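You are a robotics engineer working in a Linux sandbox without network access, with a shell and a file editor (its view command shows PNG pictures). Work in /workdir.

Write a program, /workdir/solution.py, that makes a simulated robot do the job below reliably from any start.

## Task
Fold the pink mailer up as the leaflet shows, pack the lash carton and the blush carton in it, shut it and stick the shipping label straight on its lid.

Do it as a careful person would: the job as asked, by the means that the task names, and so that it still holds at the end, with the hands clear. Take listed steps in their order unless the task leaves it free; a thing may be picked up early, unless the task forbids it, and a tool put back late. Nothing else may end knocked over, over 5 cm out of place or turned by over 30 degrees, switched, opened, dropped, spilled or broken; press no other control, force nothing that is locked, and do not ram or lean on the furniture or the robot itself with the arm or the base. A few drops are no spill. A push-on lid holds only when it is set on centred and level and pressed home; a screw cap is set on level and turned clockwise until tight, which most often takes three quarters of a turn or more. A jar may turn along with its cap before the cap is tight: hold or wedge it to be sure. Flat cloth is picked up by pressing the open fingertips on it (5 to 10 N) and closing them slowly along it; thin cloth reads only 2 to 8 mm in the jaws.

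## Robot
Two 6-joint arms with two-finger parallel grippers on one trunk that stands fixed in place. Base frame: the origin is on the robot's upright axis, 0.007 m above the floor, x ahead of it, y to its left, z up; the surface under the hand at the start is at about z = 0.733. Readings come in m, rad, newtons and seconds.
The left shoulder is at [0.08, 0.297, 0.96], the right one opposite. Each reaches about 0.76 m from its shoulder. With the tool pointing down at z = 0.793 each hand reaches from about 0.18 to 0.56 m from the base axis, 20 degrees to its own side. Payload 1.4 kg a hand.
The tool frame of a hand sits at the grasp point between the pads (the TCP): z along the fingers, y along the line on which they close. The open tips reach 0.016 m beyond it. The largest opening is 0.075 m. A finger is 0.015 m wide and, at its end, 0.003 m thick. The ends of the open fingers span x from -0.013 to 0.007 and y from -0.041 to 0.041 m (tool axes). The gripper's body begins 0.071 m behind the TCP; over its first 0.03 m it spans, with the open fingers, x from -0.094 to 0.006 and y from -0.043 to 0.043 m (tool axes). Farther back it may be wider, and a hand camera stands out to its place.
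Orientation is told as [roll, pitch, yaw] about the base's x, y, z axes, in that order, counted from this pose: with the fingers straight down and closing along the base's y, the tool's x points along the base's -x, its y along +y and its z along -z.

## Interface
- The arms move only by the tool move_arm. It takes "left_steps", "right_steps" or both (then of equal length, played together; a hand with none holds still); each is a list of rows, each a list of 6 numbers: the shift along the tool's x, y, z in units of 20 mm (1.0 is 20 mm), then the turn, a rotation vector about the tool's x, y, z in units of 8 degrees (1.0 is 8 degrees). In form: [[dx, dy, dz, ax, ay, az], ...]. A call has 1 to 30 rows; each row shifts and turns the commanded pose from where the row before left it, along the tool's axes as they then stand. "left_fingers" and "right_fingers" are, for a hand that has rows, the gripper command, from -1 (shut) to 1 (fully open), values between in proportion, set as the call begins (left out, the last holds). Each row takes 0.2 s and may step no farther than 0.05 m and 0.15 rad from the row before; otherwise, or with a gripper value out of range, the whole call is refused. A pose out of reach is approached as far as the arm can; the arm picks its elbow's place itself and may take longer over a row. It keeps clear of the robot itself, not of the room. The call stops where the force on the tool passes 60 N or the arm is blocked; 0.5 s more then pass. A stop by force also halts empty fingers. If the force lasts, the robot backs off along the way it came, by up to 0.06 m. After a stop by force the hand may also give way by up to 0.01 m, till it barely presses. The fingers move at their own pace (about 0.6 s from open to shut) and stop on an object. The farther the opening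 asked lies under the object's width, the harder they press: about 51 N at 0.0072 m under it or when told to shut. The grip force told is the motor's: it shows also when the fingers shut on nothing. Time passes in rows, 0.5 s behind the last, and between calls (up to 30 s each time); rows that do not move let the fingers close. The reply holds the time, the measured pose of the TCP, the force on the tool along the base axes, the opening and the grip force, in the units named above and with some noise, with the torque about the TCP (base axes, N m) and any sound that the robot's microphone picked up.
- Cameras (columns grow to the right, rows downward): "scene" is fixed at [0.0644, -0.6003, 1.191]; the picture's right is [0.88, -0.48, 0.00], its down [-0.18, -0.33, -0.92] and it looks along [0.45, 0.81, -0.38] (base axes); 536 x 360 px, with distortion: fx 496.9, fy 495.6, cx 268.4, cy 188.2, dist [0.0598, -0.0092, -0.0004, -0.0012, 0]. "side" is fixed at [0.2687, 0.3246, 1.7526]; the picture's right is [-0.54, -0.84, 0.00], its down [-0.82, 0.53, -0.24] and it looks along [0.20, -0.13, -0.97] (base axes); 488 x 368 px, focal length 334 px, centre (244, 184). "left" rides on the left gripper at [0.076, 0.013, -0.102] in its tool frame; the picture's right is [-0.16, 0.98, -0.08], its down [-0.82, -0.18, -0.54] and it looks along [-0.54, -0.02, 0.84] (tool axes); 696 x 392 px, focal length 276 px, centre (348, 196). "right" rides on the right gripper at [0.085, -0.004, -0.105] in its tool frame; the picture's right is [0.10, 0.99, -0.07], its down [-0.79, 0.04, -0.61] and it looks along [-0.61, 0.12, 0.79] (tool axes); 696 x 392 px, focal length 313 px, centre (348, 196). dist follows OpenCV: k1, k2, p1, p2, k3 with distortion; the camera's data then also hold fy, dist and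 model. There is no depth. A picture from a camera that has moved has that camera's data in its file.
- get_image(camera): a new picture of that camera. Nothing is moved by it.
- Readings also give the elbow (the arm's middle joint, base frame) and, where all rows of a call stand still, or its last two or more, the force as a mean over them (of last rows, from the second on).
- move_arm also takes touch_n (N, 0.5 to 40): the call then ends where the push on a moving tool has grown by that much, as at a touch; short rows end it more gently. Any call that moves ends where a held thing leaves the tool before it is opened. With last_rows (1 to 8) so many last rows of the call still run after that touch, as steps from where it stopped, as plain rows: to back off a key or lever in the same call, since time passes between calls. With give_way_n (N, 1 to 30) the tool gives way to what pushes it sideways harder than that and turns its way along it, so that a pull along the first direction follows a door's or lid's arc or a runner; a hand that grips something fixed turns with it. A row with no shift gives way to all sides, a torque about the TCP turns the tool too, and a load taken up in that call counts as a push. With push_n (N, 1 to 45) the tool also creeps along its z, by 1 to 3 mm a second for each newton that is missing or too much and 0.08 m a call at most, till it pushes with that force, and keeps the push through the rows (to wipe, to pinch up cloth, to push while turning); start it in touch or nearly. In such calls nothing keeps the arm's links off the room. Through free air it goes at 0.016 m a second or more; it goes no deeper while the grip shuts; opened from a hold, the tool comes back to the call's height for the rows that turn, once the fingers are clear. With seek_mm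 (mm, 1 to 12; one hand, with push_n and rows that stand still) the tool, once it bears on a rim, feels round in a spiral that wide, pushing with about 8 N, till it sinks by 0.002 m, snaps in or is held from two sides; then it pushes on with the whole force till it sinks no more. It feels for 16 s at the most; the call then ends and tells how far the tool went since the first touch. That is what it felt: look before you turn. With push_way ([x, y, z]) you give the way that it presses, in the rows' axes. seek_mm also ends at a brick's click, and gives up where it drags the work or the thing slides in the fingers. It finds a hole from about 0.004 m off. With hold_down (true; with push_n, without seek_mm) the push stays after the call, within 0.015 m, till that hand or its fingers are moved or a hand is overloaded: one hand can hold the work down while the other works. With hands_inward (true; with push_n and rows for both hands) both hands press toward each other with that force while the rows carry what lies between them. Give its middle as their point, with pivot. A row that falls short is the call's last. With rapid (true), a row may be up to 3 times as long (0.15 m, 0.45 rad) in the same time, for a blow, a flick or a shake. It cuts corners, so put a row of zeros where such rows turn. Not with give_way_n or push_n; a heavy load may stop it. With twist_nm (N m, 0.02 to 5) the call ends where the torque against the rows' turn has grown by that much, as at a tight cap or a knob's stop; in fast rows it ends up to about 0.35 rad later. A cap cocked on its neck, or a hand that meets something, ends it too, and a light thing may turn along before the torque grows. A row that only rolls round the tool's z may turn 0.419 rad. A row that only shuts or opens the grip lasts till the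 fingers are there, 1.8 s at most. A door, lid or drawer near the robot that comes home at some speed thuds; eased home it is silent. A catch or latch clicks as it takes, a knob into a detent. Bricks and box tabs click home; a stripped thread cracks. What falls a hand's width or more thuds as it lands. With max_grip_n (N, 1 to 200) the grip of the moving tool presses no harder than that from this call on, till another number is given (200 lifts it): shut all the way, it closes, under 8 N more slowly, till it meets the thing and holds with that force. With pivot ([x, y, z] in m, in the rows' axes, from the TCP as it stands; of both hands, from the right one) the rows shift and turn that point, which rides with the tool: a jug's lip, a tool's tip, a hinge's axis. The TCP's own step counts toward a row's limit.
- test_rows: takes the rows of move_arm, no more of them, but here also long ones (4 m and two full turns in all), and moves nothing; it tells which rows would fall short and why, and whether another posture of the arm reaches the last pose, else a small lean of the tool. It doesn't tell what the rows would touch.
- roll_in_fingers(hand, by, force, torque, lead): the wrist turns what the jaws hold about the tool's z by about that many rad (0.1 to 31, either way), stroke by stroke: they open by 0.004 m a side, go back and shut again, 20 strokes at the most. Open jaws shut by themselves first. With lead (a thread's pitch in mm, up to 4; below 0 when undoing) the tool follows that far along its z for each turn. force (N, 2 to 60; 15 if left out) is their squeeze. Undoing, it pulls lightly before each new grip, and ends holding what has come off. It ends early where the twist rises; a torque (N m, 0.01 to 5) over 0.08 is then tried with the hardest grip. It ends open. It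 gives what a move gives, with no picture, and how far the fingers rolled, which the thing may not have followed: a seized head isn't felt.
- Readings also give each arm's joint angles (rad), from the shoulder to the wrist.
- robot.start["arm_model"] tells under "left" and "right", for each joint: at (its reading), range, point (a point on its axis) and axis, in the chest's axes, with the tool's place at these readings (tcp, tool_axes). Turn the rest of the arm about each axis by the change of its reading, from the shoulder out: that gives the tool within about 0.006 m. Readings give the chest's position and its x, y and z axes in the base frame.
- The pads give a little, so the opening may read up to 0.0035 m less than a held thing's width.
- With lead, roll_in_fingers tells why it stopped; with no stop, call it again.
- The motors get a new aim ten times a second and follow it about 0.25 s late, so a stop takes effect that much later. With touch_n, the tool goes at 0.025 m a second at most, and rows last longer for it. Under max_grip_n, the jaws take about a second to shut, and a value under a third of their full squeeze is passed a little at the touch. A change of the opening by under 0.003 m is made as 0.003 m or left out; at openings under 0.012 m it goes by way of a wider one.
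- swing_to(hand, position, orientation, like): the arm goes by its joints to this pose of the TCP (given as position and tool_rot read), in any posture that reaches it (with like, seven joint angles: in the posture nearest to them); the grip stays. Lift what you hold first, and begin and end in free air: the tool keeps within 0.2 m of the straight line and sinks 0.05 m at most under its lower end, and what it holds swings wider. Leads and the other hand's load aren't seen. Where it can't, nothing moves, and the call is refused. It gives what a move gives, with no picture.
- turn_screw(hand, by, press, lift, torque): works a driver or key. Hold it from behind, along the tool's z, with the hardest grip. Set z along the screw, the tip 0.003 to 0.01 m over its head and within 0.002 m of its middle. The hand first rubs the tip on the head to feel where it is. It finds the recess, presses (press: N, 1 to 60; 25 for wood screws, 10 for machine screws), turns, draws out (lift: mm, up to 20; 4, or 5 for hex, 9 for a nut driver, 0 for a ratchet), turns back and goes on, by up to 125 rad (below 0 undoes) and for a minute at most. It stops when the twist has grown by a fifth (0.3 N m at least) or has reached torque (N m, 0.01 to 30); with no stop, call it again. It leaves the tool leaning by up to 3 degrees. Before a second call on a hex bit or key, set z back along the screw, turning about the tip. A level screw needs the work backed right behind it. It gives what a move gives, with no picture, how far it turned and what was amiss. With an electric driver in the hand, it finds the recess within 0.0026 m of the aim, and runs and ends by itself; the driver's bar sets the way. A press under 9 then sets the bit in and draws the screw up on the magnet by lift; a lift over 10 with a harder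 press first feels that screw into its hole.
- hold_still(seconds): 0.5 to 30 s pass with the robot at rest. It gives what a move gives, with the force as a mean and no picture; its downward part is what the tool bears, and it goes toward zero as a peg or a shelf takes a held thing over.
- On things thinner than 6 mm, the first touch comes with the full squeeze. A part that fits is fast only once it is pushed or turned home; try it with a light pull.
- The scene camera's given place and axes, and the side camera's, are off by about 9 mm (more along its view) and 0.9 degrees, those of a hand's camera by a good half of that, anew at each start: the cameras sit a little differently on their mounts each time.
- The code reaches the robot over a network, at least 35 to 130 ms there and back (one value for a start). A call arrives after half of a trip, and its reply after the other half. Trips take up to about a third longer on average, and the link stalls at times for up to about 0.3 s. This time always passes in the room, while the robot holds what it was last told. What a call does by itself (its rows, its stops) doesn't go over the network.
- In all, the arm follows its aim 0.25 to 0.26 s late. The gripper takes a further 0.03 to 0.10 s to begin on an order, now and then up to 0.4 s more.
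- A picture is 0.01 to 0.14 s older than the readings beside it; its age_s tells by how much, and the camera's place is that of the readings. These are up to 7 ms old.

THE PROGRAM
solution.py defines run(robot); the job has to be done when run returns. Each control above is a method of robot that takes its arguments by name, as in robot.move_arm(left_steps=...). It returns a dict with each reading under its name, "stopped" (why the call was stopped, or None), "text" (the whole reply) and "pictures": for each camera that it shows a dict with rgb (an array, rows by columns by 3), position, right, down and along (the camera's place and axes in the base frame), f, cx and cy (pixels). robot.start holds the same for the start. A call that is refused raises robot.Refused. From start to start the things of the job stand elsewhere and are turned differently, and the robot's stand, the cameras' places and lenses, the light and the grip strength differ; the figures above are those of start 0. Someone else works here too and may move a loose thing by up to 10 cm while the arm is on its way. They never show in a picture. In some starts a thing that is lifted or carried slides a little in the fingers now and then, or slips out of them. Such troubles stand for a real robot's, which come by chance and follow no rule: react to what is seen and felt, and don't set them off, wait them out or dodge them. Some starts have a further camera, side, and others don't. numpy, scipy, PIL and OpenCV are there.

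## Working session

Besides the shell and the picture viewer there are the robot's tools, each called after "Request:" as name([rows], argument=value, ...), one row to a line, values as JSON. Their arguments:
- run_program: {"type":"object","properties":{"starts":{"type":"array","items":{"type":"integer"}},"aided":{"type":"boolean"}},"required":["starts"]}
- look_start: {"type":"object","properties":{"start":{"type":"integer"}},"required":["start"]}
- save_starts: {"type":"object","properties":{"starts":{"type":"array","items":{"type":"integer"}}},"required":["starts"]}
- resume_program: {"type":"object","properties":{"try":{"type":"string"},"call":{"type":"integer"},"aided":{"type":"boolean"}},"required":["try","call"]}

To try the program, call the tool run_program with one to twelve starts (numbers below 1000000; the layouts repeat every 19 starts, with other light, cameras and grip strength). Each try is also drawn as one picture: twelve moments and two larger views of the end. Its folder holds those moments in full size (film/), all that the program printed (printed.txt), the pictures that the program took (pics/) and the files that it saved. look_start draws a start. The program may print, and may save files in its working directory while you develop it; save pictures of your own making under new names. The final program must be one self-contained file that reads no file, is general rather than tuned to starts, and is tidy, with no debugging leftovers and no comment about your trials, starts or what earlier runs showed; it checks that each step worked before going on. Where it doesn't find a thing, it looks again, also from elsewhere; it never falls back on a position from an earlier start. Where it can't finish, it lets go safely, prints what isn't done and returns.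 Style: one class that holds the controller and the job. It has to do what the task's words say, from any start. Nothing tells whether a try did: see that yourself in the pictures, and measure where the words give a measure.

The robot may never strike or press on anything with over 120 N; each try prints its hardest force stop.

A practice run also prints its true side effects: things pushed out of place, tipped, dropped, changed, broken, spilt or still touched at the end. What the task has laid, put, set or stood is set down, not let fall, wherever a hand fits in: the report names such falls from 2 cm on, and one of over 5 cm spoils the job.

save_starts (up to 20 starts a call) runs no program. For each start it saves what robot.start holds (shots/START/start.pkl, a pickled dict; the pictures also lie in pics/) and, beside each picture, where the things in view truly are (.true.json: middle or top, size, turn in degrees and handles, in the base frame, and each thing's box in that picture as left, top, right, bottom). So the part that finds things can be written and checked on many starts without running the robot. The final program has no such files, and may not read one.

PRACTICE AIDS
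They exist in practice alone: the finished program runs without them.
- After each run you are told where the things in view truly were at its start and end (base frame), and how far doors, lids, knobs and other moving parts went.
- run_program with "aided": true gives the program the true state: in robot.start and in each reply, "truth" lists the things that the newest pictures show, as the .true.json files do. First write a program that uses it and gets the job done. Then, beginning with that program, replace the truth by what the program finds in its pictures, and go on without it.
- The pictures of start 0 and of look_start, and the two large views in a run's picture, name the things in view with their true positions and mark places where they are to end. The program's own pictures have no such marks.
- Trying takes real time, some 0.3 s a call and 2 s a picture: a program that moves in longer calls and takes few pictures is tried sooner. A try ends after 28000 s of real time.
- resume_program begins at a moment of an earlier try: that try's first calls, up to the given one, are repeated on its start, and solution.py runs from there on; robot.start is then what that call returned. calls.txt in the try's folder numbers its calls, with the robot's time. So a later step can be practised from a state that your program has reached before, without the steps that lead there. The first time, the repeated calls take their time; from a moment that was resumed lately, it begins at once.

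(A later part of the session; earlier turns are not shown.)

```bash
cd /workdir && cat src/d_plan.py && cat src/b_core.py
```

```text
    # ---------------------------------------------------------------- making room

    def feeder_gap(self, balls):
        """How far the nearest of the balls is from the feeder and its label."""
        return np.inf if self.label is None else block_gap(balls, self.label @ pose((0, 28, -37)), (61, 71, 38))

    def ease(self, hand, *points):
        """How far, roughly in mm, path points stay from the arm's limits, its body and the feeder; 25 is ample."""
        least = 25
        for tip, _ in points:
            joints, room = arm_joints(hand, tip @ pose(-TIP))
            frames = arm_frames(hand, joints)
            least = min(least, 100 * room - 7, body_gap(frames), self.feeder_gap(arm_balls(frames)))
        return least

    def plan_places(self):
        """Chooses the mailer's pose for each stage: as far right as the feeder lets it and the right hand be."""
        def first_clear(x, heading, least, most, points, margin):
            for y in np.arange(least, most + 1, 10):
                frame = level_pose(x, y, self.table, (heading - 90) * DEG)
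                if self.feeder_gap(np.c_[carry(frame, points), np.zeros(len(points))]) > margin:
                    break
            return frame

        depth = np.clip(carry(self.box, OUTLINE)[:, 0].max() - 295, 345, 400)
        self.places = {"flat": first_clear(depth, 10, max(0, self.middle), 160, OUTLINE, 35),
                       "right": first_clear(420, 0, 50, 220, RIGHT_SWEEP, 26),
                       "left": first_clear(415, 2, 30, 110, [(206, -60, 0), (190, 60, 0)], 42)}
        self.places["lid"] = pose((30, 0, 0)) @ self.places["left"]
        for x in (425, 440, 455):
            self.places["walls"] = first_clear(x, 2, 90, 150, OUTLINE, 50)
            if self.table_margin(carry(self.places["walls"], (-160, -82, 0))) > 25:
                break

    def room_for(self, name, frame, size):
        """How far a carton at a frame is from all that the blank will sweep, the other carton and the table's edge."""
        points = carry(frame, [(x, y, 0) * np.r_[size, 0] for x in (-0.5, 0, 0.5) for y in (-0.5, 0.5)])
        other, other_size = self.cartons["blush" if name == "lash" else "lash"]
        hubs = np.array([carry(place, HUB) for place in (self.box, *self.places.values())])
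        return min(np.linalg.norm(points[:, None] - hubs, axis=2).min() - 260, self.table_margin(points) - 10,
                   block_gap(np.c_[points, np.zeros(6)], other, np.r_[other_size / 2, 20]) - 35)

    def on_table(self, hand, place, push=(0, 0, 0)):
        """The path point for fingers that stand on the table, leaning as far as the arm's reach asks."""
        x, y = place[0] - 60, place[1] - 300 * SIDE[hand]
        return spot(BASE, place, hand_rot(-4 * SIDE[hand], np.clip((450 - np.hypot(x, y)) / 4.5, -25, 0), np.arctan2(y, x) / DEG / 2), push)

    def in_nook(self, hand, nook, facing, poses):
        """The path on which a fingertip goes down by a nook of the blank, bears into it and takes it through poses."""
        seat, out = np.array([*nook[:2], 0]), slant(90, nook[2])
        inward = unit(unit([*facing[:2], 0] - seat) - 0.5 * out)

        def point(frame, off=0, z=0, press=0, squeeze=0, lead=0):
            push = lead + frame[:3, :3] @ (squeeze * inward - [0, 0, press])
            return self.on_table(hand, carry(frame, seat + off * out + [0, 0, z]), push)

        path = [point(poses[0], 9, z) for z in (70, 10)] + [point(poses[0], 9, 0, 1), point(poses[0], 7, 0, 4), point(poses[0], 0, 0, 4, 1)]
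        path += [point(b, 0, 0, 4, 1, 4 * unit(carry(b, seat) - carry(a, seat))) for a, b in zip(poses, poses[1:])]
        return path + [point(poses[-1], 10, 0, 1, -1), point(poses[-1], 22, 15), point(poses[-1], 22, 70)]

    def plan_stroke(self, target):
        """The nooks and the poses of the first of the strokes that most surely slide the blank to a pose."""
        @cache
        def footing(hand, x, y):
            places = [(x, y, self.table + z) for z in (0, 70)]
            return min(self.ease(hand, *(self.on_table(hand, place) for place in places)), self.table_margin(places) - 10)

        @cache
        def stroke(start, end):
            shares = np.linspace(0, (1.5, 1.5, 1), 7).clip(0, 1)
            poses = [level_pose(x, y, self.table, yaw) @ pose(-HUB) for x, y, yaw in start + shares * np.subtract(end, start)]
            room = FREE_DEPTH - max(carry(invert(self.corner) @ frame, OUTLINE)[:, 0].max() for frame in poses[2::2])
            options = []
            for pair in NOOKS:
                nooks = sorted(pair, key=lambda nook: -poses[3][1, :2] @ nook[:2])
                seats = np.array([carry(frame, np.multiply(nooks, (1.04, 1.04, 0)))[:, :2] for frame in poses])
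                abreast = min(unit(left - right)[1] for left, right in seats[::6])
                ease = -200 if abreast < 0.5 else min(footing(hand, *seat) for both in seats.round(-1) for hand, seat in zip(SIDE, both))
                options.append((30 - 20 * abreast + (15 - min(15, ease, room)) ** 2 / 10, nooks))
            return *min(options), poses

        @cache
        def best(state, left):
            if state == final or not left:
                return 0 if state == final else np.inf, None
            ahead = [other for other in states if other != state and 0 <= np.sign(swing) * (other[2] - state[2]) < 76 * DEG]
            return min((stroke(state, other)[0] + best(other, left - 1)[0], other) for other in ahead)

        swing, (x, y, _) = wrap(yaw_of(target) - yaw_of(self.box)), carry(target, HUB)
        yaws = yaw_of(self.box) + np.linspace(0, swing, int(abs(swing) / (14 * DEG)) + 2)
        now, final = (*carry(self.box, HUB)[:2], yaws[0]), (x, y, yaws[-1])
        states = [(x + farther, y, yaw) for farther in (-30, 0, 30, 60, 90) for yaw in yaws]
        return stroke(now, best(now, 6)[1])[1:]

    def slide_blank(self, target):
        """Takes the flat blank between two fingertips and slides it toward a pose, as far as one stroke goes."""
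        (left, right), poses = self.plan_stroke(target)
        paths = {"left": self.in_nook("left", left, right, poses), "right": self.in_nook("right", right, left, poses)}
        self.box = poses[-1]
        self.move(fingers={hand: 0 for hand in SIDE}, speed=200, **{hand: path[:2] for hand, path in paths.items()})
        self.settle(*SIDE, within=2); status(self, "over", *SIDE)
        self.move(speed=100, **{hand: path[2:-3] for hand, path in paths.items()}); status(self, f"slid to {yaw_of(self.box) / DEG + 90:.0f}", *SIDE)
        for _ in range(2):
            lags = {hand: (self.goal[hand][0] - self.tip(hand))[:3, 3] * [1, 1, 0] for hand in SIDE}
            if max(map(np.linalg.norm, lags.values())) > 10:
                self.move(**{hand: [(self.goal[hand][0], self.goal[hand][1] + [np.clip(0.18 * lag, -6, 6), (0, 0, 0)])]
                             for hand, lag in lags.items()}); status(self, "slid on", *SIDE)
        self.move(**{hand: path[-3:] for hand, path in paths.items()})

    def bring_blank(self):
        """Slides the flat blank until it lies with its lid away from the robot and its left back ear in reach."""
        target = self.places["flat"]
        for stroke in range(10):
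            off = (self.box - target)[:2, 3]
            if (abs(wrap(yaw_of(target) - yaw_of(self.box))) < (6 + stroke) * DEG and -25 < off[1] < 60 and off[0] > -15
                    and carry(self.box, (-147, 88, 0))[0] < 480 + 2 * stroke):
                return
            self.slide_blank(target)
            self.locate(SIDE)
        raise RuntimeError("the flat mailer could not be slid into place")

class MailerJob:
    """The controller of both arms and the job that they do."""

    def __init__(self, robot):
        self.robot = robot
        self.reading = robot.start
        self.aim = {hand: self.read_tool(hand) for hand in SIDE}
        self.errors = {hand: np.zeros(12) for hand in SIDE}
        self.trim = {hand: np.zeros(6) for hand in SIDE}
        self.goal = {hand: (self.aim[hand] @ pose(TIP), SLACK) for hand in SIDE}
        self.load = {hand: SLACK for hand in SIDE}
        pictures = robot.start["pictures"]
        self.mount = {hand: invert(self.aim[hand]) @ camera_pose(pictures[hand]) for hand in SIDE}
        self.fixed_eye = {name: camera_pose(pictures[name]) for name in pictures if name not in SIDE}
        self.table = 740.0
        self.middle = 0.0
        self.box = self.held = pose((400, 0, self.table))
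        self.label = self.corner = None
        self.cartons, self.places, self.way_back = {}, {}, {}
        self.rolled, self.adrift = set(), set()
        self.angles = dict.fromkeys(PANELS, 0.0)
        self.heard = []
        self.colours, self.unhidden = {}, {}

    # ---------------------------------------------------------------- readings

    def read_tool(self, hand):
        rot = Rotation.from_euler("xyz", self.reading[hand + "_tool_rot"]).as_matrix() @ DOWN
        return pose(1000 * np.asarray(self.reading[hand + "_position"]), rot)

    def read_joints(self, hand):
        return arm_joints(hand, self.read_tool(hand))[0]

    def tool(self, hand):
        joints = self.read_joints(hand)
        if self.goal[hand][1].any():
            joints -= GIVE * (arm_joints(hand, self.aim[hand])[0] - self.trim[hand] - joints)
        return true_tool(hand, joints, self.errors[hand])

    def tip(self, hand):
        """The pose of the point midway between the fingertips."""
        return self.tool(hand) @ pose(TIP)

    def opening(self, hand):
        return 1000 * self.reading[hand + "_gripper_width"]

    def force(self, hand):
        return np.asarray(self.reading[hand + "_wrist_force"], float)

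    def look(self, camera):
        view = dict(self.robot.get_image(camera=camera)["pictures"][camera], name=camera)
        if camera in SIDE:
            view.update(joints=self.read_joints(camera), eye=self.tool(camera) @ self.mount[camera])
        else:
            view.update(eye=self.fixed_eye[camera])
        return view

    # ---------------------------------------------------------------- motion

    def motor_joints(self, hand, tip):
        """The joint readings at which the fingertips truly have this pose."""
        wanted = tip @ pose(-TIP)
        target = arm_joints(hand, wanted)[0]
        joints = target
        for _ in range(2):
            joints = joints + target - arm_joints(hand, true_tool(hand, joints, self.errors[hand]))[0]
        return joints

    def command(self, hand, tip, push):
        """The tool pose to ask for, so that the soft arm has its fingertips at tip while they push with push."""
        possible = within_reach(hand, tip, self.read_joints(hand))
        gap = invert(tip) @ possible
        if np.linalg.norm(gap[:3, 3]) > 10 or np.linalg.norm(to_rotvec(gap[:3, :3])) > 0.5:
            raise RuntimeError(f"the {hand} hand can't reach {tip[:3, 3].round()}")
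        bent(self, hand, gap)
        joints = self.motor_joints(hand, possible)
        frames = arm_frames(hand, joints)
        strain = joint_torques(frames, tip[:3, 3], *push) * (1 + GIVE) / STIFFNESS
        lead = np.linalg.norm((arm_frames(hand, joints + strain)[6] - frames[6])[:3, 3])
        joints += self.trim[hand] + strain * MOST_LEAD / max(lead, MOST_LEAD)
        frames = arm_frames(hand, np.clip(joints, LOW + 0.04, HIGH - 0.04))
        return pose((max(0, -body_gap(frames)), 0, 0)) @ frames[6]

    def braced(self, hand, tip, push):
        """The path point at which a hand that holds the mailer down meets the other hand's sideways push."""
        here, force = self.goal[hand][0], -0.8 * push[0] * [1, 1, 0]
        twist = np.cross((tip - here)[:3, 3], force) * [0, 0, self.opening(hand) > 1]
        return here, self.load[hand] + [force, twist]

    def move(self, fingers=None, speed=150, squeeze=None, **paths):
        """Takes the hands together through lists of (fingertip pose, push), at most at speed in mm/s.

        A hand that has no list and holds the mailer down pushes back against the other.
        """
        self.load.update({hand: path[-1][1] for hand, path in paths.items()})
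        for hand in set(SIDE) - set(paths):
            if self.load[hand][0, 2] < 0.1 - HOLD and self.goal[hand][0][2, 3] < self.table + 60:
                paths[hand] = [self.braced(hand, *point) for point in paths[OTHER[hand]]]
        stops = {hand: [] for hand in paths}
        for index in range(max(map(len, paths.values()))):
            goals = {hand: path[min(index, len(path) - 1)] for hand, path in paths.items()}
            count = 1
            for hand, (tip, push) in goals.items():
                step = invert(self.goal[hand][0]) @ tip
                count = max(count, np.linalg.norm(step[:3, 3]) / (0.2 * speed),
                            np.linalg.norm(to_rotvec(step[:3, :3])) / 0.125,
                            np.linalg.norm(push[0] - self.goal[hand][1][0]) / 6)
            count = int(np.ceil(count))
            for hand, (tip, push) in goals.items():
                start, load = self.goal[hand]
                stops[hand] += [self.command(hand, on_the_way(hand, start, tip, i / count), load + (push - load) * i / count)
                                for i in range(1, count + 1)]
                self.goal[hand] = (tip, push)
        options = {hand + "_fingers": width / 37.5 - 1 for hand, width in (fingers or {}).items()}
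        self.send(stops, options if squeeze is None else dict(options, max_grip_n=squeeze))

    def send(self, stops, options):
        """Turns commanded tool poses into rows and plays them; a call that ends as the jaws' load gives way goes on."""
        rows, served = {hand: [] for hand in stops}, []
        for index, aims in enumerate(zip(*stops.values())):
            steps = [invert(self.aim[hand]) @ aim for hand, aim in zip(stops, aims)]
            count = int(max(max(np.linalg.norm(s[:3, 3]) / 48, np.linalg.norm(to_rotvec(s[:3, :3])) / 0.147)
                            for s in steps)) + 1
            served += [index] * count
            for hand, aim, step in zip(stops, aims, steps):
                spin = to_rotvec(step[:3, :3]) / count
                rows[hand] += [np.r_[from_rotvec(-i * spin) @ step[:3, 3] / count / 20, spin / (8 * DEG)].tolist()
                               for i in range(count)]
                self.aim[hand] = aim
        for first in range(0, len(served), 30):
            self.note(self.robot.move_arm(**{h + "_steps": r[first:first + 30] for h, r in rows.items()}, **options))
            slip = re.search(r"row (\d+).*left the tool", self.reading["stopped"] or "")
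            if slip:
                index = served[first + int(slip[1]) - 1]
                return self.send({hand: aims[index:] for hand, aims in stops.items()}, options)
            self.check_call()

    def wait(self, seconds):
        self.note(self.robot.hold_still(seconds=seconds))
        self.check_call()

    def check_call(self):
        """Raises an error if the last call was stopped or fell short; the hands' goals are then where they are."""
        hands = [hand for hand in SIDE if self.reading["stopped"] or hand + " hand out of reach" in self.reading["text"]]
        for hand in hands:
            self.aim[hand], self.adrift = self.read_tool(hand), set(SIDE)
            self.goal[hand], self.trim[hand], self.load[hand] = (self.tip(hand), SLACK), np.zeros(6), SLACK
        require(not hands, self.reading["stopped"] or "a place was out of reach")

    def travel(self, width, points):
        """Takes empty hands to path points in free air, where they drop their corrections and get back in step."""
        self.trim.update({hand: np.zeros(6) for hand in points})
        self.move(fingers=dict.fromkeys(points, width), speed=220, **{hand: [point] for hand, point in points.items()})
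        for hand in self.adrift & set(points):
            self.anchor(hand)

    def anchor(self, hand):
        """In free air, brings the arm's own command back in step with the aim; a stop leaves them apart."""
        place, rot = self.aim[hand][:3, 3] / 1000, Rotation.from_matrix(self.aim[hand][:3, :3] @ DOWN).as_euler("xyz")
        with suppress(self.robot.Refused):
            self.note(self.robot.swing_to(hand=hand, position=place.tolist(), orientation=rot.tolist(),
                                          like=list(self.reading[hand + "_joint angles"])))
            self.adrift.remove(hand)

    def note(self, reply):
        """Takes in a call's reply; a stop has set both arms' commands to where they stood."""
        self.reading = reply
        self.heard += [line for line in reply["text"].splitlines() if "click" in line or "thud" in line]
        if reply["stopped"]:
            self.aim, self.adrift = {hand: self.read_tool(hand) for hand in SIDE}, set(SIDE)

    def clicked(self):
        return any("click" in sound for sound in self.heard)

    def settle(self, *hands, within=1.0):
        """In free air, corrects the commands for what friction and weight keep the hands from their goals."""
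        for _ in range(3):
            off = [h for h in hands if np.linalg.norm(self.tip(h)[:3, 3] - self.goal[h][0][:3, 3]) > within]
            if not off:
                break
            for hand in off:
                miss = self.motor_joints(hand, self.goal[hand][0]) - self.read_joints(hand)
                self.trim[hand] = np.clip(self.trim[hand] + 0.8 * miss, -0.04, 0.04)
            self.move(**{hand: [self.goal[hand]] for hand in off})
```

```bash
cd /workdir && cat src/c_track.py && cat src/f_pack.py && cat src/g_label.py && cat m.sh z.sh x.sh b.sh
```

```text
    # ---------------------------------------------------------------- following the mailer as it is folded

    def evidence(self, view):
        """Adds to a view where it shows pink card (1) or clearly none (-1), and its edges as doubled directions."""
        red, blue, light = self.hues(view)
        (table, card), arms = self.colours[view["name"]], np.zeros(view["rgb"].shape[:2], np.uint8)
        usual = (card - table) @ [2, -2.5, 0.5]
        pink = np.minimum(4 * (2 * red + 0.5 * blue) / usual - 2.4, view["rgb"][..., 0] / 12 - 3.5).clip(-1, 1)
        for hand in set(SIDE) - {view["name"]}:
            balls = arm_balls(arm_frames(hand, self.read_joints(hand)))
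            for pixel, depth, radius in zip(*project(view, balls[:, :3]), balls[:, 3]):
                if depth > 60:
                    cv2.circle(arms, np.int32(pixel).tolist(), int(view["f"] * radius / depth), 1, -1)
        dark = cv2.morphologyEx(np.uint8((light < -0.7) & (pink < 0)), cv2.MORPH_OPEN, np.ones((7, 7), np.uint8))
        other = (arms | dark).astype(bool) & (pink < 0)
        for name in CARTONS:
            other |= self.carton_pixels(view, name)[0]
        pixel = np.linalg.norm((view["eye"] - self.box)[:3, 3]) / view["f"]
        colour = log_colour(view["rgb"])
        slope = cv2.Sobel(colour, -1, 1, 0) + 1j * cv2.Sobel(colour, -1, 0, 1)
        edges = (slope**2).sum(2) / ((np.abs(slope)**2).sum(2) + 0.1) * (1 - cv2.dilate(dark, np.ones((7, 7), np.uint8)))
        edges = cv2.GaussianBlur(np.float32(np.dstack([edges.real, edges.imag])), (0, 0), 2 / pixel)
        return dict(view, pink=cv2.resize(np.float32(pink * ~other), None, fx=0.5, fy=0.5, interpolation=cv2.INTER_AREA),
                    edges=edges, pixel=min(pixel, 1.3))

    def agreement(self, views, box, angles):
        """The pink area and the other area that the mailer would cover in the views, and the length of its edges seen."""
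        frames = box @ np.array(list(folded(angles).values()))
        corners, points, ahead = (np.einsum("nij,nj->ni", frames[index, :3], places) for index, places in MODEL)
        sums = np.zeros(3)
        for view in views:
            cover = np.zeros_like(view["pink"])
            for polygon in np.int32(8 * project(view, corners)[0].clip(-9e3, 9e3) - 4).reshape(-1, 8, 2):
                cv2.fillConvexPoly(cover, polygon, 1, shift=4)
            covered = view["pink"][cover > 0] * (2 * view["pixel"])**2
            sums[:2] += covered.clip(0).sum(), -covered.clip(None, 0).sum()
            pixels, depth = project(view, points)
            shown = in_view(view, pixels, depth)
            eye = np.einsum("pji,pj->pi", frames[:, :3, :3], view["eye"][:3, 3] - frames[:, :3, 3])[:, None]
            rays = (points[shown] - view["eye"][:3, 3]) @ frames[:, :3, :3]
            share = (CARD / 2 - eye[..., 2]) / (rays[..., 2] + 1e-9)
            x, y = (np.abs(eye[..., i] + share * rays[..., i] - EXTENTS[:, i, None]) < EXTENTS[:, i + 2, None] for i in (0, 1))
            shown[shown] = ~(x & y & (share > 0) & (share < 0.99)).any(0)
            if shown.any():
                steps = (project(view, ahead[shown])[0] - pixels[shown]) @ [1, 1j]
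                found = sample(view["edges"], pixels[shown][None])[0] @ [1, -1j]
                sums[2] -= (found * steps**2 / (np.abs(steps) + 1e-6)).real.sum() * view["pixel"]
        return sums

    def fit_mailer(self, views, names, widely=False):
        """Fits the mailer's pose and the named creases to the views; gives the share of it that they contradict."""
        start = self.box
        guess = np.r_[0, 0, 0, [self.angles[name] for name in names]]
        ranges = [range(-120, 121, 30)] * 2 + [range(-180, 181, 30)] + [
            range(*SWING.get(name.split()[-1], (0, 101)), 4) for name in names]

        def unpack(x):
            angles = {**self.angles, **dict(zip(names, x[3:]))}
            angles.update({side + " top": angles[side + " inner"] for side in SIDE})
            return start @ level_pose(x[0], x[1], 0, x[2] / 120), angles

        def cost(x):
            pink, other, length = self.agreement(views, *unpack(x))
            return (other - pink) / 16 - length + 0.5 * np.abs(x - guess)[3:].clip(0, 30).sum()

        def scan(x, indices, stride=1):
            grid = list(product(*(ranges[index][::stride] for index in indices)))
            trials = np.tile(x, (len(grid) + 1, 1))
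            trials[1:, indices] = grid
            return min(trials, key=cost)

        def polish(x, count, step):
            simplex = x[:count] + step * np.r_[np.zeros((1, count)), np.eye(count)]
            fit = minimize(lambda part: cost(np.r_[part, x[count:]]), x[:count], method="Nelder-Mead",
                           options=dict(initial_simplex=simplex, xatol=0.7, fatol=3, maxfev=30 * count))
            return np.r_[fit.x, x[count:]]

        x = polish(polish(scan(guess, [0, 1, 2]) if widely else guess, 3, 25), 3, -6)
        for pair in (("left outer", "left inner"), ("right outer", "right inner"), ("back", "lid"), ("lid", "tuck")):
            if set(pair) <= set(names):
                x = scan(x, [3 + names.index(name) for name in pair], 3)
        for step in (4, -4, 2):
            for index in range(3, len(x)):
                x = scan(x, [index])
            x = polish(x, len(x), step)
        self.box, angles = unpack(x)
        self.angles.update(angles)
        pink, other, _ = self.agreement(views, self.box, angles)
        return (other + 500) / (pink + other + 1)

    def stand_by(self, hand):
        """A path point beside the mailer from which the hand's camera sees all of it."""
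        side = SIDE[hand]
        place = np.clip(self.box[0, 3] - 10, 380, 440), np.clip(self.box[1, 3], -100, 200) + 200 * side, self.table + 150
        return spot(BASE, place, aimed(slant(20, -65 * side), slant(90, 150 * side)))

    def locate(self, hands, expected=()):
        """Lets hands stand by and measures the mailer's pose and some creases, given with their expected angles.

        Where that doesn't explain the pictures, it searches widely and for all creases.
        """
        self.travel(0, {hand: self.stand_by(hand) for hand in hands})
        self.angles.update(expected)
        loose = self.loose_creases()
        names = [name for name in loose if name in expected or (name in ("back", "lid") and self.angles["back"] > 50)]
        views = [self.evidence(self.look(camera)) for camera in self.colours]
        doubt = self.fit_mailer(views, names); seen(self, doubt, names)
        if doubt > 0.08:
            doubt = self.fit_mailer(views, loose, widely=True); seen(self, doubt, loose)
        require(doubt < 0.15, "the mailer was lost from sight")

    def loose_creases(self):
        """The creases that the rolled sides don't hold."""
        return [name for name in list(PANELS)[1:] if "top" not in name and ("wing" in name or name.split()[0] not in self.rolled)
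                and not (self.rolled and name in ("front", "back"))]

    # ---------------------------------------------------------------- the cartons

    def on_carton(self, frame, grasp, up=0, press=0):
        """The path point for the left hand that has a carton in its jaws; grasp tells its lean and place along it."""
        return spot(frame, (grasp[1], 0, 8 + up), aimed(slant(grasp[0], 0), (-1, 0, 0)), (0, 0, -press))

    def choose_grasp(self, name):
        """The carton's frame, turned so that the fingers lean along its x, and the grasp that suits the arm best."""
        frame, size = self.cartons[name]
        other, other_size = self.cartons["blush" if name == "lash" else "lash"]

        def merit(option):
            turned, (lean, along), short = option
            fingers = np.c_[carry(turned, [(along, side * (size[1] / 2 + 15), 0) for side in (-1, 1)]), [8, 8]]
            return (min(self.ease("left", *(self.on_carton(*option[:2], up) for up in (0, 40))),
                        15 + block_gap(fingers, other, np.r_[other_size / 2, 20])) - abs(lean - 18) / 2 - short)

        return max(((frame @ level_pose(0, 0, 0, yaw * DEG), (lean, 8 - short - 0.55 * (size[0] - size[1])), short)
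                    for yaw in range(0, 360, 180 if name == "lash" else 90)
                    for lean in range(0, 49, 6) for short in (0, 16)), key=merit)[:2]

    def pick_carton(self, name, frame, grasp, above=50, play=24, lift=32):
        """Lifts a carton a little; gives the grasp as it came out, or None if the jaws don't hold it."""
        width = min(75, self.cartons[name][1][1] + play)
        self.move(fingers={"left": width}, speed=200, left=[self.on_carton(frame, grasp, up) for up in (above, 25)])
        self.settle("left", within=2); status(self, f"over {grasp}", "left")
        self.move(speed=80, left=[self.on_carton(frame, grasp)])
        self.grip_carton(name); status(self, "grip", "left")
        grasp = grasp[0], carry(invert(frame), self.tip("left")[:3, 3])[0]
        if self.holds(name):
            self.way_back["left"] = [self.on_carton(frame, grasp, up) for up in (80, 0)]
            self.move(left=[self.on_carton(frame, grasp, lift)]); status(self, "up", "left")
        if self.holds(name):
            return grasp
        self.way_back.clear()
        self.move(fingers={"left": width}, left=[self.goal["left"]] * 3 + [self.on_carton(frame, grasp, above)])
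        return None

    def grip_carton(self, name):
        """Narrows the jaws by a millimetre at a time until they press a carton lightly.

        The jaws make no step under 3 mm and squeeze hard on what they meet short of the opening asked.
        So they open by 5 mm and are twice asked to close by a little less than their least step.
        """
        for change in [self.cartons[name][1][1] + 8 - self.opening("left")] + [-2.35, 5, -2.35] * 12:
            self.move(fingers={"left": self.opening("left") + change}, squeeze=200, left=[self.goal["left"]] * 2)
            if self.reading["left_finger_force"] > 2.5:
                break
        dprint("     g", self.cartons[name][1][1].round(1), self.opening("left"), self.reading["left_finger_force"])

    def holds(self, name):
        return self.reading["left_finger_force"] > 0.8 and self.opening("left") < self.cartons[name][1][1] + 7

    def set_carton_down(self, name, frame, grasp, way):
        """Carries the held carton along path points and sets it down at a frame; tells whether it stayed in the jaws."""
        for point in way:
            self.move(left=[point])
            if not self.holds(name):
                self.cartons[name] = (pose((*self.tip("left")[:2, 3], self.table)), self.cartons[name][1])
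                self.way_back.clear()
                return False
        self.move(speed=40, left=[self.on_carton(frame, grasp, 11)])
        self.settle("left", within=2)
        self.move(speed=40, left=[self.on_carton(frame, grasp, 0, 1)]); status(self, "down", "left")
        self.way_back.clear()
        self.cartons[name] = (frame, self.cartons[name][1])
        self.move(fingers={"left": self.opening("left") + 10}, left=[self.on_carton(frame, grasp, up) for up in (0, 0, 0, 85)])
        return True

    def park_carton(self, name, grasp):
        """Sets the held carton down where it is out of the way and easy to take again."""
        size, here = self.cartons[name][1], self.tip("left")[:3, 3]

        def merit(frame):
            points = self.on_carton(frame, grasp), self.on_carton(frame, (18, grasp[1]))
            return min(self.room_for(name, frame, size), self.ease("left", *points)) - np.linalg.norm(frame[:3, 3] - here) / 100

        frame = max((level_pose(x, y, self.table, np.arctan2(y - 300, x - 60))
                     for x in range(280, 620, 20) for y in range(240, 620, 20)), key=merit)
        return self.set_carton_down(name, frame, grasp, [self.on_carton(frame, grasp, 32)])

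    def clear_room(self):
        """Moves the cartons that lie where the blank is going to be."""
        for _ in range(5):
            name = min(CARTONS, key=lambda key: self.room_for(key, *self.cartons[key]))
            if self.room_for(name, *self.cartons[name]) > -12:
                break
            self.find_carton(name)
            grasp = self.pick_carton(name, *self.choose_grasp(name))
            if grasp:
                self.park_carton(name, grasp)

    def slot(self, name):
        """A carton's frame in the tray: the two lie end to end across its middle, clear of the lid's wings and tuck flap."""
        x = self.cartons["blush"][1][0] / 2 + 4 if name == "lash" else 2 - self.cartons["lash"][1][0] / 2
        return self.box @ pose((x, 2, CARD))

    def in_tray(self, frame):
        return (np.abs(carry(invert(self.box), frame[:3, 3])[:2]) < (85, 50)).all()

    def bring_carton(self, name):
        """Takes a carton from the table to its slot, or first to where it can be taken more steeply."""
        if self.in_tray(self.find_carton(name)[0]):
            return
        grasp = self.pick_carton(name, *self.choose_grasp(name))
        if grasp and grasp[0] > 24:
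            self.park_carton(name, grasp)
        elif grasp:
            way = [self.on_carton(self.box @ pose((x, -10, CARD)), grasp, up) for x, up in ((-220, 40), (-170, 78))]
            way += [self.on_carton(self.slot(name) @ pose((-7, 0, 0)), grasp, up) for up in (78, 11)]
            self.set_carton_down(name, self.slot(name), grasp, way)

    def shift_carton(self, name):
        """Takes a carton that lies askew in the tray to its slot."""
        frame, size = self.cartons[name]
        yaw = yaw_of(self.box) + wrap(yaw_of(frame) - yaw_of(self.box), np.pi if name == "lash" else np.pi / 2)
        grasp = self.pick_carton(name, level_pose(*frame[:3, 3], yaw), (18, 8 - 0.55 * (size[0] - size[1])), 75, 16, 6)
        if grasp:
            self.set_carton_down(name, self.slot(name), grasp, [])

    def jut(self, name):
        """How far a carton reaches out of its slot toward a wing, the tuck flap or the other's slot."""
        frame, size = self.cartons[name]
        corners = carry(invert(self.slot(name)) @ frame, np.c_[size * list(product((-0.5, 0.5), repeat=2)), np.zeros(4)])
        outward = corners[:, 0] * (1 if name == "lash" else -1)
        return max(outward.max() - size[0] / 2, -outward.min() - size[0] / 2 - 4, np.abs(corners[:, 1] - 6).max() - 48)

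    def look_into_tray(self):
        """Notes where the tray and the cartons in it are."""
        self.move(speed=200, left=[self.shifted("left", (0, 0, max(0, 95 - self.place_of("left")[2])))])
        view, = self.look_from(left=self.near("left", (-42, -54, 132), (0, 0, -1), (-1, -1, 0)))
        before = self.box
        if self.fit_mailer([self.evidence(view)], []) > 0.08 or np.linalg.norm((self.box - before)[:2, 3]) > 25:
            self.box = before
            raise RuntimeError("the tray is not where it was")
        self.move(speed=220, left=[self.aside("left")])
        for name in CARTONS:
            frame, _ = self.measure_carton(view, name, self.box @ pose((0, 0, CARD))) or (BASE, None)
            if self.in_tray(frame):
                self.cartons[name] = (frame, self.cartons[name][1]); dprint(name, carry(invert(self.box), frame[:3, 3]), round(wrap(yaw_of(frame) - yaw_of(self.box), np.pi / 2) / DEG), self.cartons[name][1], _, self.jut(name).round(1))
            elif self.in_tray(self.cartons[name][0]):
                self.find_carton(name)
        cartons(self)

    # ---------------------------------------------------------------- the label

    def on_label(self, frame, dip, rake, back=0, up=0):
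        """The path point at which the right hand has the label's near end between its jaws."""
        tilt = turn(0, -dip * DEG)
        return spot(frame, (0, -29.5 - back, up), aimed(tilt @ slant(90, 90 + rake), tilt @ slant(90, rake)))

    def on_top(self, x, y, up, press=0):
        return self.near("left", (x, y, LID_TOP + up), slant(25, 0), (-1, 0, 0), (0, 0, -press))

    def take_label(self):
        """Pinches the label's free end and peels it off the feeder; gives its frame on the lid and the grasp's rake."""
        self.find_label()

        def merit(option):
            lid, dip, rake = option
            points = [self.on_label(self.label, dip, rake, 28), self.on_label(lid, 18, rake, 22, 4)]
            return min(self.ease("right", *points), 12) - (dip + abs(rake)) / 6

        lid, dip, rake = max(((self.box @ level_pose(0, 0, LID_TOP, yaw), dip, rake) for yaw in (0, np.pi)
                              for dip in (25, 35, 45, 55) for rake in range(-60, 61, 15)), key=merit)
        point = lambda *args: self.on_label(self.label, dip, rake, *args)
        self.move(fingers={"right": 26}, speed=200, right=[point(20, 75), point(30, 40), point(28)])
        self.settle("right"); status(self, f"before {dip} {rake} {merit((lid, dip, rake)):.0f}", "right")
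        self.move(speed=60, right=[point()])
        self.settle("right", within=2)
        self.grip("right"); status(self, "grip", "right")
        self.way_back["right"] = [point(10, 70), point()]
        self.move(speed=60, right=[point(10, 70)])
        return lid, rake

    def lay_label(self, lid, rake):
        """Lines the held label up over the lid by the left camera, lays it on and presses it down."""
        point = lambda *args: self.on_label(lid, 18, rake, *args)
        self.move(speed=120, right=[point(0, 70), point(-2, 40)])
        self.move(fingers={"left": 75}, speed=200, left=[self.near("left", (x, 20, 165), slant(8, 0), (-1, 0, 0)) for x in (-200, -28)])
        self.settle("right"); status(self, "above", "right")
        usual = self.tip("right") @ invert(self.on_label(BASE, -6, rake)[0])
        held = self.trace_label([self.look("left")], usual)
        require(held is not None, "the label was not seen in the jaws")
        slip = invert(held) @ usual; dprint('slip', slip[:2, 3], yaw_of(slip) / DEG); cartons(self)
        if np.linalg.norm(carry(slip, LABEL) - LABEL, axis=1).max() > 5:
            lid = lid @ slip
            self.move(right=[point(-2, 40)])
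            self.settle("right")
        self.way_back.clear()
        self.move(fingers={"left": 0}, speed=50, right=[point(-2, 26), point(1, 14), point(3, 4)], left=[self.goal["left"]]); status(self, "down", "right")
        self.move(speed=100, left=[self.on_top(0, 15 * np.sign(lid[0, 1]), *step) for step in ((15,), (0,), (0, 8), (0, 8))]); status(self, "press", "left", "right")
        self.move(fingers={"right": 14}, speed=40, right=[point(3, 8)] * 3 + [point(24, 9)]); status(self, "out", "right")
        self.move(right=[(pose((0, -aside, 0)) @ point(24, up)[0], SLACK) for aside, up in ((40, 30), (110, 80), (230, 90))]); status(self, "away", "right")
        self.move(speed=100, left=[self.on_top(0, 15 * np.sign(lid[0, 1]), up) for up in (0, 12)] + [
            self.on_top(x, y, *step) for x, y in ((0, -10), (-14, -30), (20, -30), (20, 30), (-14, 30))
            for step in ((12,), (0,), (0, 6), (0, 6), (0,), (12,))]); status(self, "dabbed", "left")
#!/bin/bash
cd /workdir; ./build.sh dev/e30.py && python3 rep.py "$@" | sed 's/[LR].tip>floor:[12].//; s/box. *-*0 -*0 -*0. -*0//' | cut -c1-400
#!/bin/bash
H='lbe|lfe|rbe|rfe|liw|low|lwt|riw|row|rwt|bw|fw|llw|rlw' W=${W:-230} /workdir/y.sh | sed -E 's/ w[0-9.]+//g'
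#!/bin/bash
# x.sh run from to : log lines between two call numbers
awk -v a=$2 -v b=$3 '/^\[/{n=substr($1,2)+0} n>=a&&n<=b' /workdir/runs/$1/out.txt | grep -vE "\] seen|\[.stops so far: .*. *\]$" | sed -E "s/ F\[[^]]*\]//g; s/^\[([0-9]+) [0-9.]+\]/\1/; s/ (${H:-lbe|lfe|llw|l})=-?[0-9]+//g; s/\[ /[/g" | tr -s ' ' | cut -c1-${W:-150}
#!/bin/bash
# b.sh K : dev build that runs K steps
cd /workdir; K=$1 ./build.sh dev/e30.py
```

```bash
cd /workdir && cat dev/e30.py && time ./m.sh tuck n=9 nokeep=1 fails=1 | ./z.sh
```

```text
CORNER={1:(257,559,4),2:(385,634,-12),3:(213,540,9),6:(375,487,-11),8:(197,513,14),12:(463,549,-15),17:(404,635,-11),18:(397,494,-10)}
def fake(j):
    rng=np.random.default_rng(int(j.robot.opt.get('seed',0))); nz=O('noise',0)
    def fc(self,n):
        F=true_pose(self,n+' carton'); F[2,3]=self.table; self.look_from(left=self.pointing('left',F[:3,3],95)); self.cartons[n]=F,np.array(self.robot.T[n+' carton']['size'][:2])*1e3; return self.cartons[n]
    def mc(self,view,n,about):
        F=true_pose(self,n+' carton'); F[2,3]=about[2,3]; return F,self.cartons[n][1]
    def fm(self,views,names,widely=False):
        self.look('scene'); self.box=gauge(self)@true_box(self.robot.T)@level_pose(*rng.normal(0,1.7*nz,2),0,rng.normal(0,1.3*nz)*DEG); self.box[2,3]=self.table; A=true_angles(self.robot.T)
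        if max(abs(A[k]-self.angles[k]) for k in self.loose_creases() if k not in names or k=='tuck')>40: names=self.loose_creases()
        self.angles.update({k:A[k]+rng.normal(0,3*nz) for k in names})
        for h in SIDE:
            if h+' inner' in names: self.angles[h+' top']=self.angles[h+' inner']=(A[h+' top']+A[h+' inner'])/2
        return 0.
    M=MailerJob; M.find_carton=fc; M.measure_carton=mc; M.fit_mailer=fm; M.evidence=lambda s,v:v; M.find_label=lambda s:s.look_from(right=s.pointing('right',s.label[:3,3],80))
    j.colours={}
    if j.corner is None:
        j.label=true_pose(j,'shipping label'); j.middle=np.clip(j.box[1,3],-100,100); x,y,a=CORNER.get(int(j.robot.opt.get('n',9)),(200,680,0)); j.corner=level_pose(x,y,j.table,a*DEG)
        for n in CARTONS: F=true_pose(j,n+' carton'); F[2,3]=j.table; j.cartons[n]=F,np.array(j.robot.T[n+' carton']['size'][:2])*1e3
        j.plan_places()
TAGS='cal placed walls rside lside packed wing1 tuck shut label'.split()
def experiment(j,tag):
    if j.robot.rep: fake(j); tag=tag or 'cal'
    todo=list(zip(TAGS,j.stages().items()))[:9 if j.robot.rep else 10]
    for t,(name,f) in todo[TAGS.index(tag)+1 if tag else 0:][:int(j.robot.opt.get('k',K))]:
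        if not j.attempt(name,f): return dprint('FAILED',t)
        if 'pink mailer' in j.robot.T: gauge(j)
        keep(j,t)
    dprint('DONE',t)
LOWB=[]
1 over l[1 0 0] l=-3 tf=47 | 
2 80 l[0 1 2] l=85 tf=46 | L.tip>tuck:3 L.tip>lid:2
3 off l[2 -1 -2] l=46 tf=46 | L.tip>lid:2 L.tip>tuck:1
5 seen 0% l=46 tf=46 | 
8 behind l[0 0 0] r[0 0 0] l=45 tf=45 | 
9 bend (78, -6, 2.2) l[2 -5 3] r[0 0 -1] box[0 1 0] 0 l=45 tf=73 | R.fin>right_outer:1 L.fing>tuck:3 R.tip>back:1 R.fing>back:0
10 bend (114, 4, 5) l[2 7 1] r[0 0 -1] box[0 1 0] 0 l=41 tf=118 | R.tip>back:2 R.fing>back:1 L.fing>tuck:7 R.fin>right_outer:1
11 bend (114, 18, 4.5) l[2 12 5] r[0 0 -1] box[-1 1 0] 0 l=53 tf=118 | R.tip>back:2 L.fing>tuck:5 R.fin>right_outer:1
12 hooked l[1 2 1] r[0 1 -1] box[-1 1 0] 0 l=53 tf=106 | R.tip>back:1 L.fing>tuck:4 R.fing>back:1 L.pad>front:6 R.fin>back:0
13 above l[0 2 1] r[0 -1 -4] box[-1 1 0] 0 l=52 tf=105 | L.pad>front:1 L.fing>tuck:2
14 in l[0 1 1] r[3 3 -8] box[-1 0 0] 0 l=78 tf=111 | L.pad>front:4 L.fing>tuck:4 R.tip>lid:7 GHOST:19 L.tip>tuck:6
15 out l[-1 0 -2] r[1 -8 -7] box[-3 -11 0] -2 l=78 tf=99 | GHOST:9 L.pad>front:4 R.tip>lid:5 L.tip>tuck:5
16 shut l[1 0 0] r[2 -6 2] box[-2 -12 0] -2 l=92 tf=87 | R.tip>lid:11
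18 held r[2 -6 2] box[-2 -12 0] -2 l=92 tf=87 | R.tip>lid:17
19 off r[0 0 -4] box[-3 -11 0] -2 l=92 tf=87 | R.tip>lid:16
21 seen 0% l=92 tf=87 | 
DONE shut
took 4 s
real	0m4.557s
user	0m4.698s
sys	0m0.073s
```

```bash
cd /workdir && grep -n "def near" -A14 src/e_fold.py && grep -n "GHOST" -B6 -A3 rep.py | head -40; grep -n "def O" -A4 dev/devlib.py
```

```text
3:    def near(self, hand, place, along, camera=(0, -1, 0), push=(0, 0, 0), pad=(0, 0, 0), on=BASE, at=None):
4-        """A path point in the mailer's frame, given for the left hand and mirrored for the right.
5-
6-        pad leads from place to the middle of the jaws; on is a panel's frame that carries it all along.
7-        """
8-        mirror = np.diag([SIDE[hand], 1, 1])
9-        flip = mirror @ on[:3, :3]
10-        rot = aimed(flip @ along, flip @ camera)
11-        shift = rot[:, 1] * np.sign(rot[:, 1] @ flip @ pad) * np.linalg.norm(pad)
12-        return spot(self.box, mirror @ carry(on, place) + shift, rot, mirror @ push, None if at is None else mirror @ at)
13-
14-    def panel(self, name, **angles):
15-        """A panel's frame in the mailer's, with some creases at other angles; wing stands for the left wing."""
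16-        return folded({**self.angles, **angles, "left wing": angles.get("wing", 0)})[name]
17-
146-                if S.body_gap(S.arm_frames(h,to[h]))<0: s.touch[h+' GUARD']=99
147-            for h in hs:
148-                t=s.T['shipping label']; g=S.block_gap(S.arm_balls(S.arm_frames(h,s.d.qpos[s.qa[h]:][:6])),S.level_pose(*np.array(t['centre'])*1e3,t['yaw']*D)@S.pose((0,28,-37)),(61,71,38))
149-                if h=='right': B=S.arm_balls(S.arm_frames(h,s.d.qpos[s.qa[h]:][:6])); F=s.frame('floor'); B[:,:3]=S.carry(S.invert(S.level_pose(*F[:2,3],s.z*1e3,S.yaw_of(F))),B[:,:3]); S.LOWB+=list(B[B[:,2]-B[:,3]<90])
150-                if g<15: s.touch['FEED']=max(s.touch.get('FEED',0),15-g)
151-            g=S.ball_gap(*[S.arm_balls(S.arm_frames(h,to.get(h,s.cmd[h]))) for h in S.SIDE])
152:            if g<12: s.touch['GHOST']=max(s.touch.get('GHOST',0),12-g)
153-            s.play(.2,to)
154-        s.play(.5); return s.reply(s.sound())
155-    def sound(s):
101:def O(k,v): return OPT.get(k,v)
102-def moments(j):
103-    r=j.robot.rep; d=r.d; m=r.m
104-    dprint({k:(round(d.qfrc_passive[m.jnt_dofadr[r.j[i]]],2),round(d.qpos[r.q[i]]/DEG),round(r.peak[i]/DEG)) for i,k in enumerate(r.names) if k in('back','lid','front','left wing')})
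105-    for i,h in enumerate(SIDE): dprint(h,j.read_joints(h)/DEG,np.round(d.actuator_force[8*i:8*i+6]*10),j.trim[h]/DEG)
```

```bash
cd /workdir && python3 - <<'E'
from ed import sub
sub('f_lid','''self.near("left", (32, y, z), slant(pitch, 90) + [0.3, 0, 0]''','''self.near("left", (O('hx',32), y, z), slant(pitch, 90) + [O('hl',0.3), 0, 0]''')
sub('f_lid','''carry(frame, (-15, 190, -gap)), slant(35, 0), (-1, -0.3, 0)''','''carry(frame, (O('lx',-15), O('ls',190), -gap)), slant(O('ll',35), O('lh',0)), (-1, O('lc',-0.3), 0)''')
E
for o in "lx=-50" "lx=-50 hx=20 hl=.45" "lx=-55 hx=20 hl=.45 ls=180" "lx=-40 hx=20 hl=.45 ls=175 ll=45"; do echo "-- $o"; ./m.sh tuck n=9 nokeep=1 fails=1 $o | ./z.sh | sed -n '6,15p'; done
```

```text
-- lx=-50
9 bend (78, -6, 2.2) l[2 -5 3] r[0 0 -1] box[0 1 0] 0 l=45 tf=73 | R.fin>right_outer:1 L.fing>tuck:3 R.tip>back:1 R.fing>back:0
10 bend (114, 4, 5) l[2 7 1] r[0 0 -1] box[0 1 0] 0 l=41 tf=118 | R.tip>back:2 R.fing>back:1 L.fing>tuck:7 R.fin>right_outer:1
11 bend (114, 18, 4.5) l[2 12 5] r[0 0 -1] box[-1 1 0] 0 l=53 tf=118 | R.tip>back:2 L.fing>tuck:5 R.fin>right_outer:1
12 hooked l[1 2 1] r[0 1 -1] box[-1 1 0] 0 l=53 tf=106 | R.tip>back:1 L.fing>tuck:4 R.fing>back:1 L.pad>front:6 R.fin>back:0
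13 above l[0 2 1] r[0 -1 -4] box[-1 1 0] 0 l=52 tf=105 | L.pad>front:1 L.fing>tuck:2
14 in l[1 1 1] r[3 3 -8] box[0 0 0] -1 l=78 tf=111 | L.pad>front:5 L.fing>tuck:4 R.tip>lid:7 GHOST:10 L.tip>tuck:6
15 out l[-1 0 -2] r[1 -9 -7] box[-4 -11 0] -1 l=78 tf=99 | GHOST:1 L.pad>front:4 R.tip>lid:4 L.tip>tuck:6
16 shut l[1 0 0] r[2 -6 2] box[-2 -11 0] -1 l=92 tf=87 | R.tip>lid:11
18 held r[1 -6 2] box[-2 -11 0] -1 l=92 tf=87 | R.tip>lid:17
19 off r[0 0 -4] box[-2 -11 0] -1 l=92 tf=87 | R.tip>lid:16
-- lx=-50 hx=20 hl=.45
9 bend (78, -6, 2.2) l[2 -4 3] r[0 0 -1] box[0 1 0] 0 l=44 tf=75 | R.tip>back:1 L.fing>tuck:3 R.fing>back:0
10 bend (114, 4, 5) l[2 8 1] r[0 1 -1] box[-1 1 0] -1 l=41 tf=118 | R.tip>back:4 R.fing>back:1 L.fing>tuck:6
11 bend (114, 18, 4.5) l[2 12 6] r[0 1 -1] box[-1 1 0] -1 l=53 tf=118 | R.tip>back:4 L.fing>tuck:5
12 hooked l[1 2 1] r[0 1 -1] box[-1 1 0] -1 l=53 tf=107 | R.tip>back:2 L.fing>tuck:4 L.pad>front:5
13 above l[1 2 1] r[0 -1 -4] box[0 1 0] -1 l=52 tf=106 | L.pad>front:1 L.fing>tuck:2
14 in l[2 2 1] r[4 2 -7] box[1 1 0] -1 l=77 tf=111 | L.pad>front:4 L.fing>tuck:4 R.tip>lid:7 L.tip>tuck:5 L.fin>tuck:1
15 out l[0 2 -2] r[0 -9 -7] box[-4 -11 0] -1 l=78 tf=99 | L.pad>front:4 R.tip>lid:5 L.tip>tuck:5 L.fin>tuck:1
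16 shut l[2 2 0] r[2 -7 2] box[-2 -12 0] -1 l=92 tf=87 | R.tip>lid:11
18 held r[1 -7 2] box[-3 -11 0] -1 l=92 tf=87 | R.tip>lid:17
19 off r[0 0 -4] box[-3 -11 0] -1 l=92 tf=87 | R.tip>lid:16
-- lx=-55 hx=20 hl=.45 ls=180
9 bend (78, -6, 2.2) l[2 -4 3] r[0 0 -1] box[0 1 0] 0 l=44 tf=75 | R.tip>back:1 L.fing>tuck:3 R.fing>back:0
10 bend (114, 4, 5) l[2 8 1] r[0 1 -1] box[-1 1 0] -1 l=41 tf=118 | R.tip>back:4 R.fing>back:1 L.fing>tuck:6
11 bend (114, 18, 4.5) l[2 12 6] r[0 1 -1] box[-1 1 0] -1 l=53 tf=118 | R.tip>back:4 L.fing>tuck:5
12 hooked l[1 2 1] r[0 1 -1] box[-1 1 0] -1 l=53 tf=107 | R.tip>back:2 L.fing>tuck:4 L.pad>front:5
13 above l[1 2 1] r[0 -1 -4] box[0 1 0] -1 l=52 tf=106 | L.pad>front:1 L.fing>tuck:2
14 in l[1 3 1] r[3 4 -5] box[0 1 0] -1 l=77 tf=111 | L.pad>front:3 L.fing>tuck:6 R.tip>lid:8 L.tip>tuck:5 L.fin>tuck:1
15 out l[0 2 -2] r[-1 -7 -5] box[-5 -11 0] -1 l=77 tf=99 | L.pad>front:3 R.tip>lid:6 L.tip>tuck:6 L.fin>tuck:1
16 shut l[2 2 0] r[0 -6 2] box[-3 -11 0] -1 l=92 tf=87 | R.tip>lid:11
18 held r[-1 -5 2] box[-4 -11 0] -1 l=92 tf=87 | R.tip>lid:17
19 off r[0 -1 -4] box[-4 -11 0] -1 l=92 tf=87 | R.tip>lid:16
-- lx=-40 hx=20 hl=.45 ls=175 ll=45
9 bend (78, -6, 2.2) l[2 -4 3] r[0 0 -1] box[0 1 0] 0 l=44 tf=75 | R.tip>back:1 L.fing>tuck:3 R.fing>back:0
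10 bend (114, 4, 5) l[2 8 1] r[0 1 -1] box[-1 1 0] -1 l=41 tf=118 | R.tip>back:4 R.fing>back:1 L.fing>tuck:6
11 bend (114, 18, 4.5) l[2 12 6] r[0 1 -1] box[-1 1 0] -1 l=53 tf=118 | R.tip>back:4 L.fing>tuck:5
12 hooked l[1 2 1] r[0 1 -1] box[-1 1 0] -1 l=53 tf=107 | R.tip>back:2 L.fing>tuck:4 L.pad>front:5
13 above l[1 2 1] r[0 -1 -4] box[0 1 0] -1 l=52 tf=106 | L.pad>front:1 L.fing>tuck:2
14 in l[1 3 1] r[2 7 -3] box[0 1 0] -1 l=75 tf=112 | L.pad>front:3 L.fing>tuck:4 R.tip>lid:8 L.tip>tuck:4
15 out l[1 2 -2] r[-2 -4 -2] box[-4 -10 0] -1 l=75 tf=100 | L.pad>front:3 R.tip>lid:5 L.tip>tuck:4
16 shut l[2 2 0] r[-1 -3 3] box[-3 -11 0] -1 l=92 tf=87 | R.tip>lid:11
18 held r[-1 -3 3] box[-3 -11 0] -1 l=92 tf=87 | R.tip>lid:16
19 off r[0 0 -4] box[-3 -11 0] -1 l=92 tf=87 | R.tip>lid:16
```

```bash
cd /workdir && sed -i "s/O('hx',32)/O('hx',20)/; s/O('hl',0.3)/O('hl',0.45)/; s/O('lx',-15)/O('lx',-45)/; s/O('ls',190)/O('ls',185)/; s/O('ll',35)/O('ll',40)/" src/f_lid.py && ./m.sh tuck n=9 nokeep=1 fails=1 | ./z.sh | sed -n '11,17p' && ./b.sh 1
```

```text
14 in l[1 2 1] r[3 4 -6] box[0 1 0] -1 l=77 tf=111 | L.pad>front:4 L.fing>tuck:6 R.tip>lid:9 L.tip>tuck:4 L.fin>tuck:1
15 out l[0 2 -2] r[-1 -7 -5] box[-5 -11 0] -1 l=77 tf=99 | L.pad>front:3 R.tip>lid:5 L.tip>tuck:4 L.fin>tuck:1
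16 shut l[2 2 0] r[1 -6 2] box[-2 -11 0] -1 l=92 tf=87 | R.tip>lid:11
18 held r[0 -5 2] box[-2 -11 0] -1 l=92 tf=87 | R.tip>lid:17
19 off r[0 0 -4] box[-3 -11 0] -1 l=92 tf=87 | R.tip>lid:16
21 seen 0% l=92 tf=87 | 
DONE shut
```

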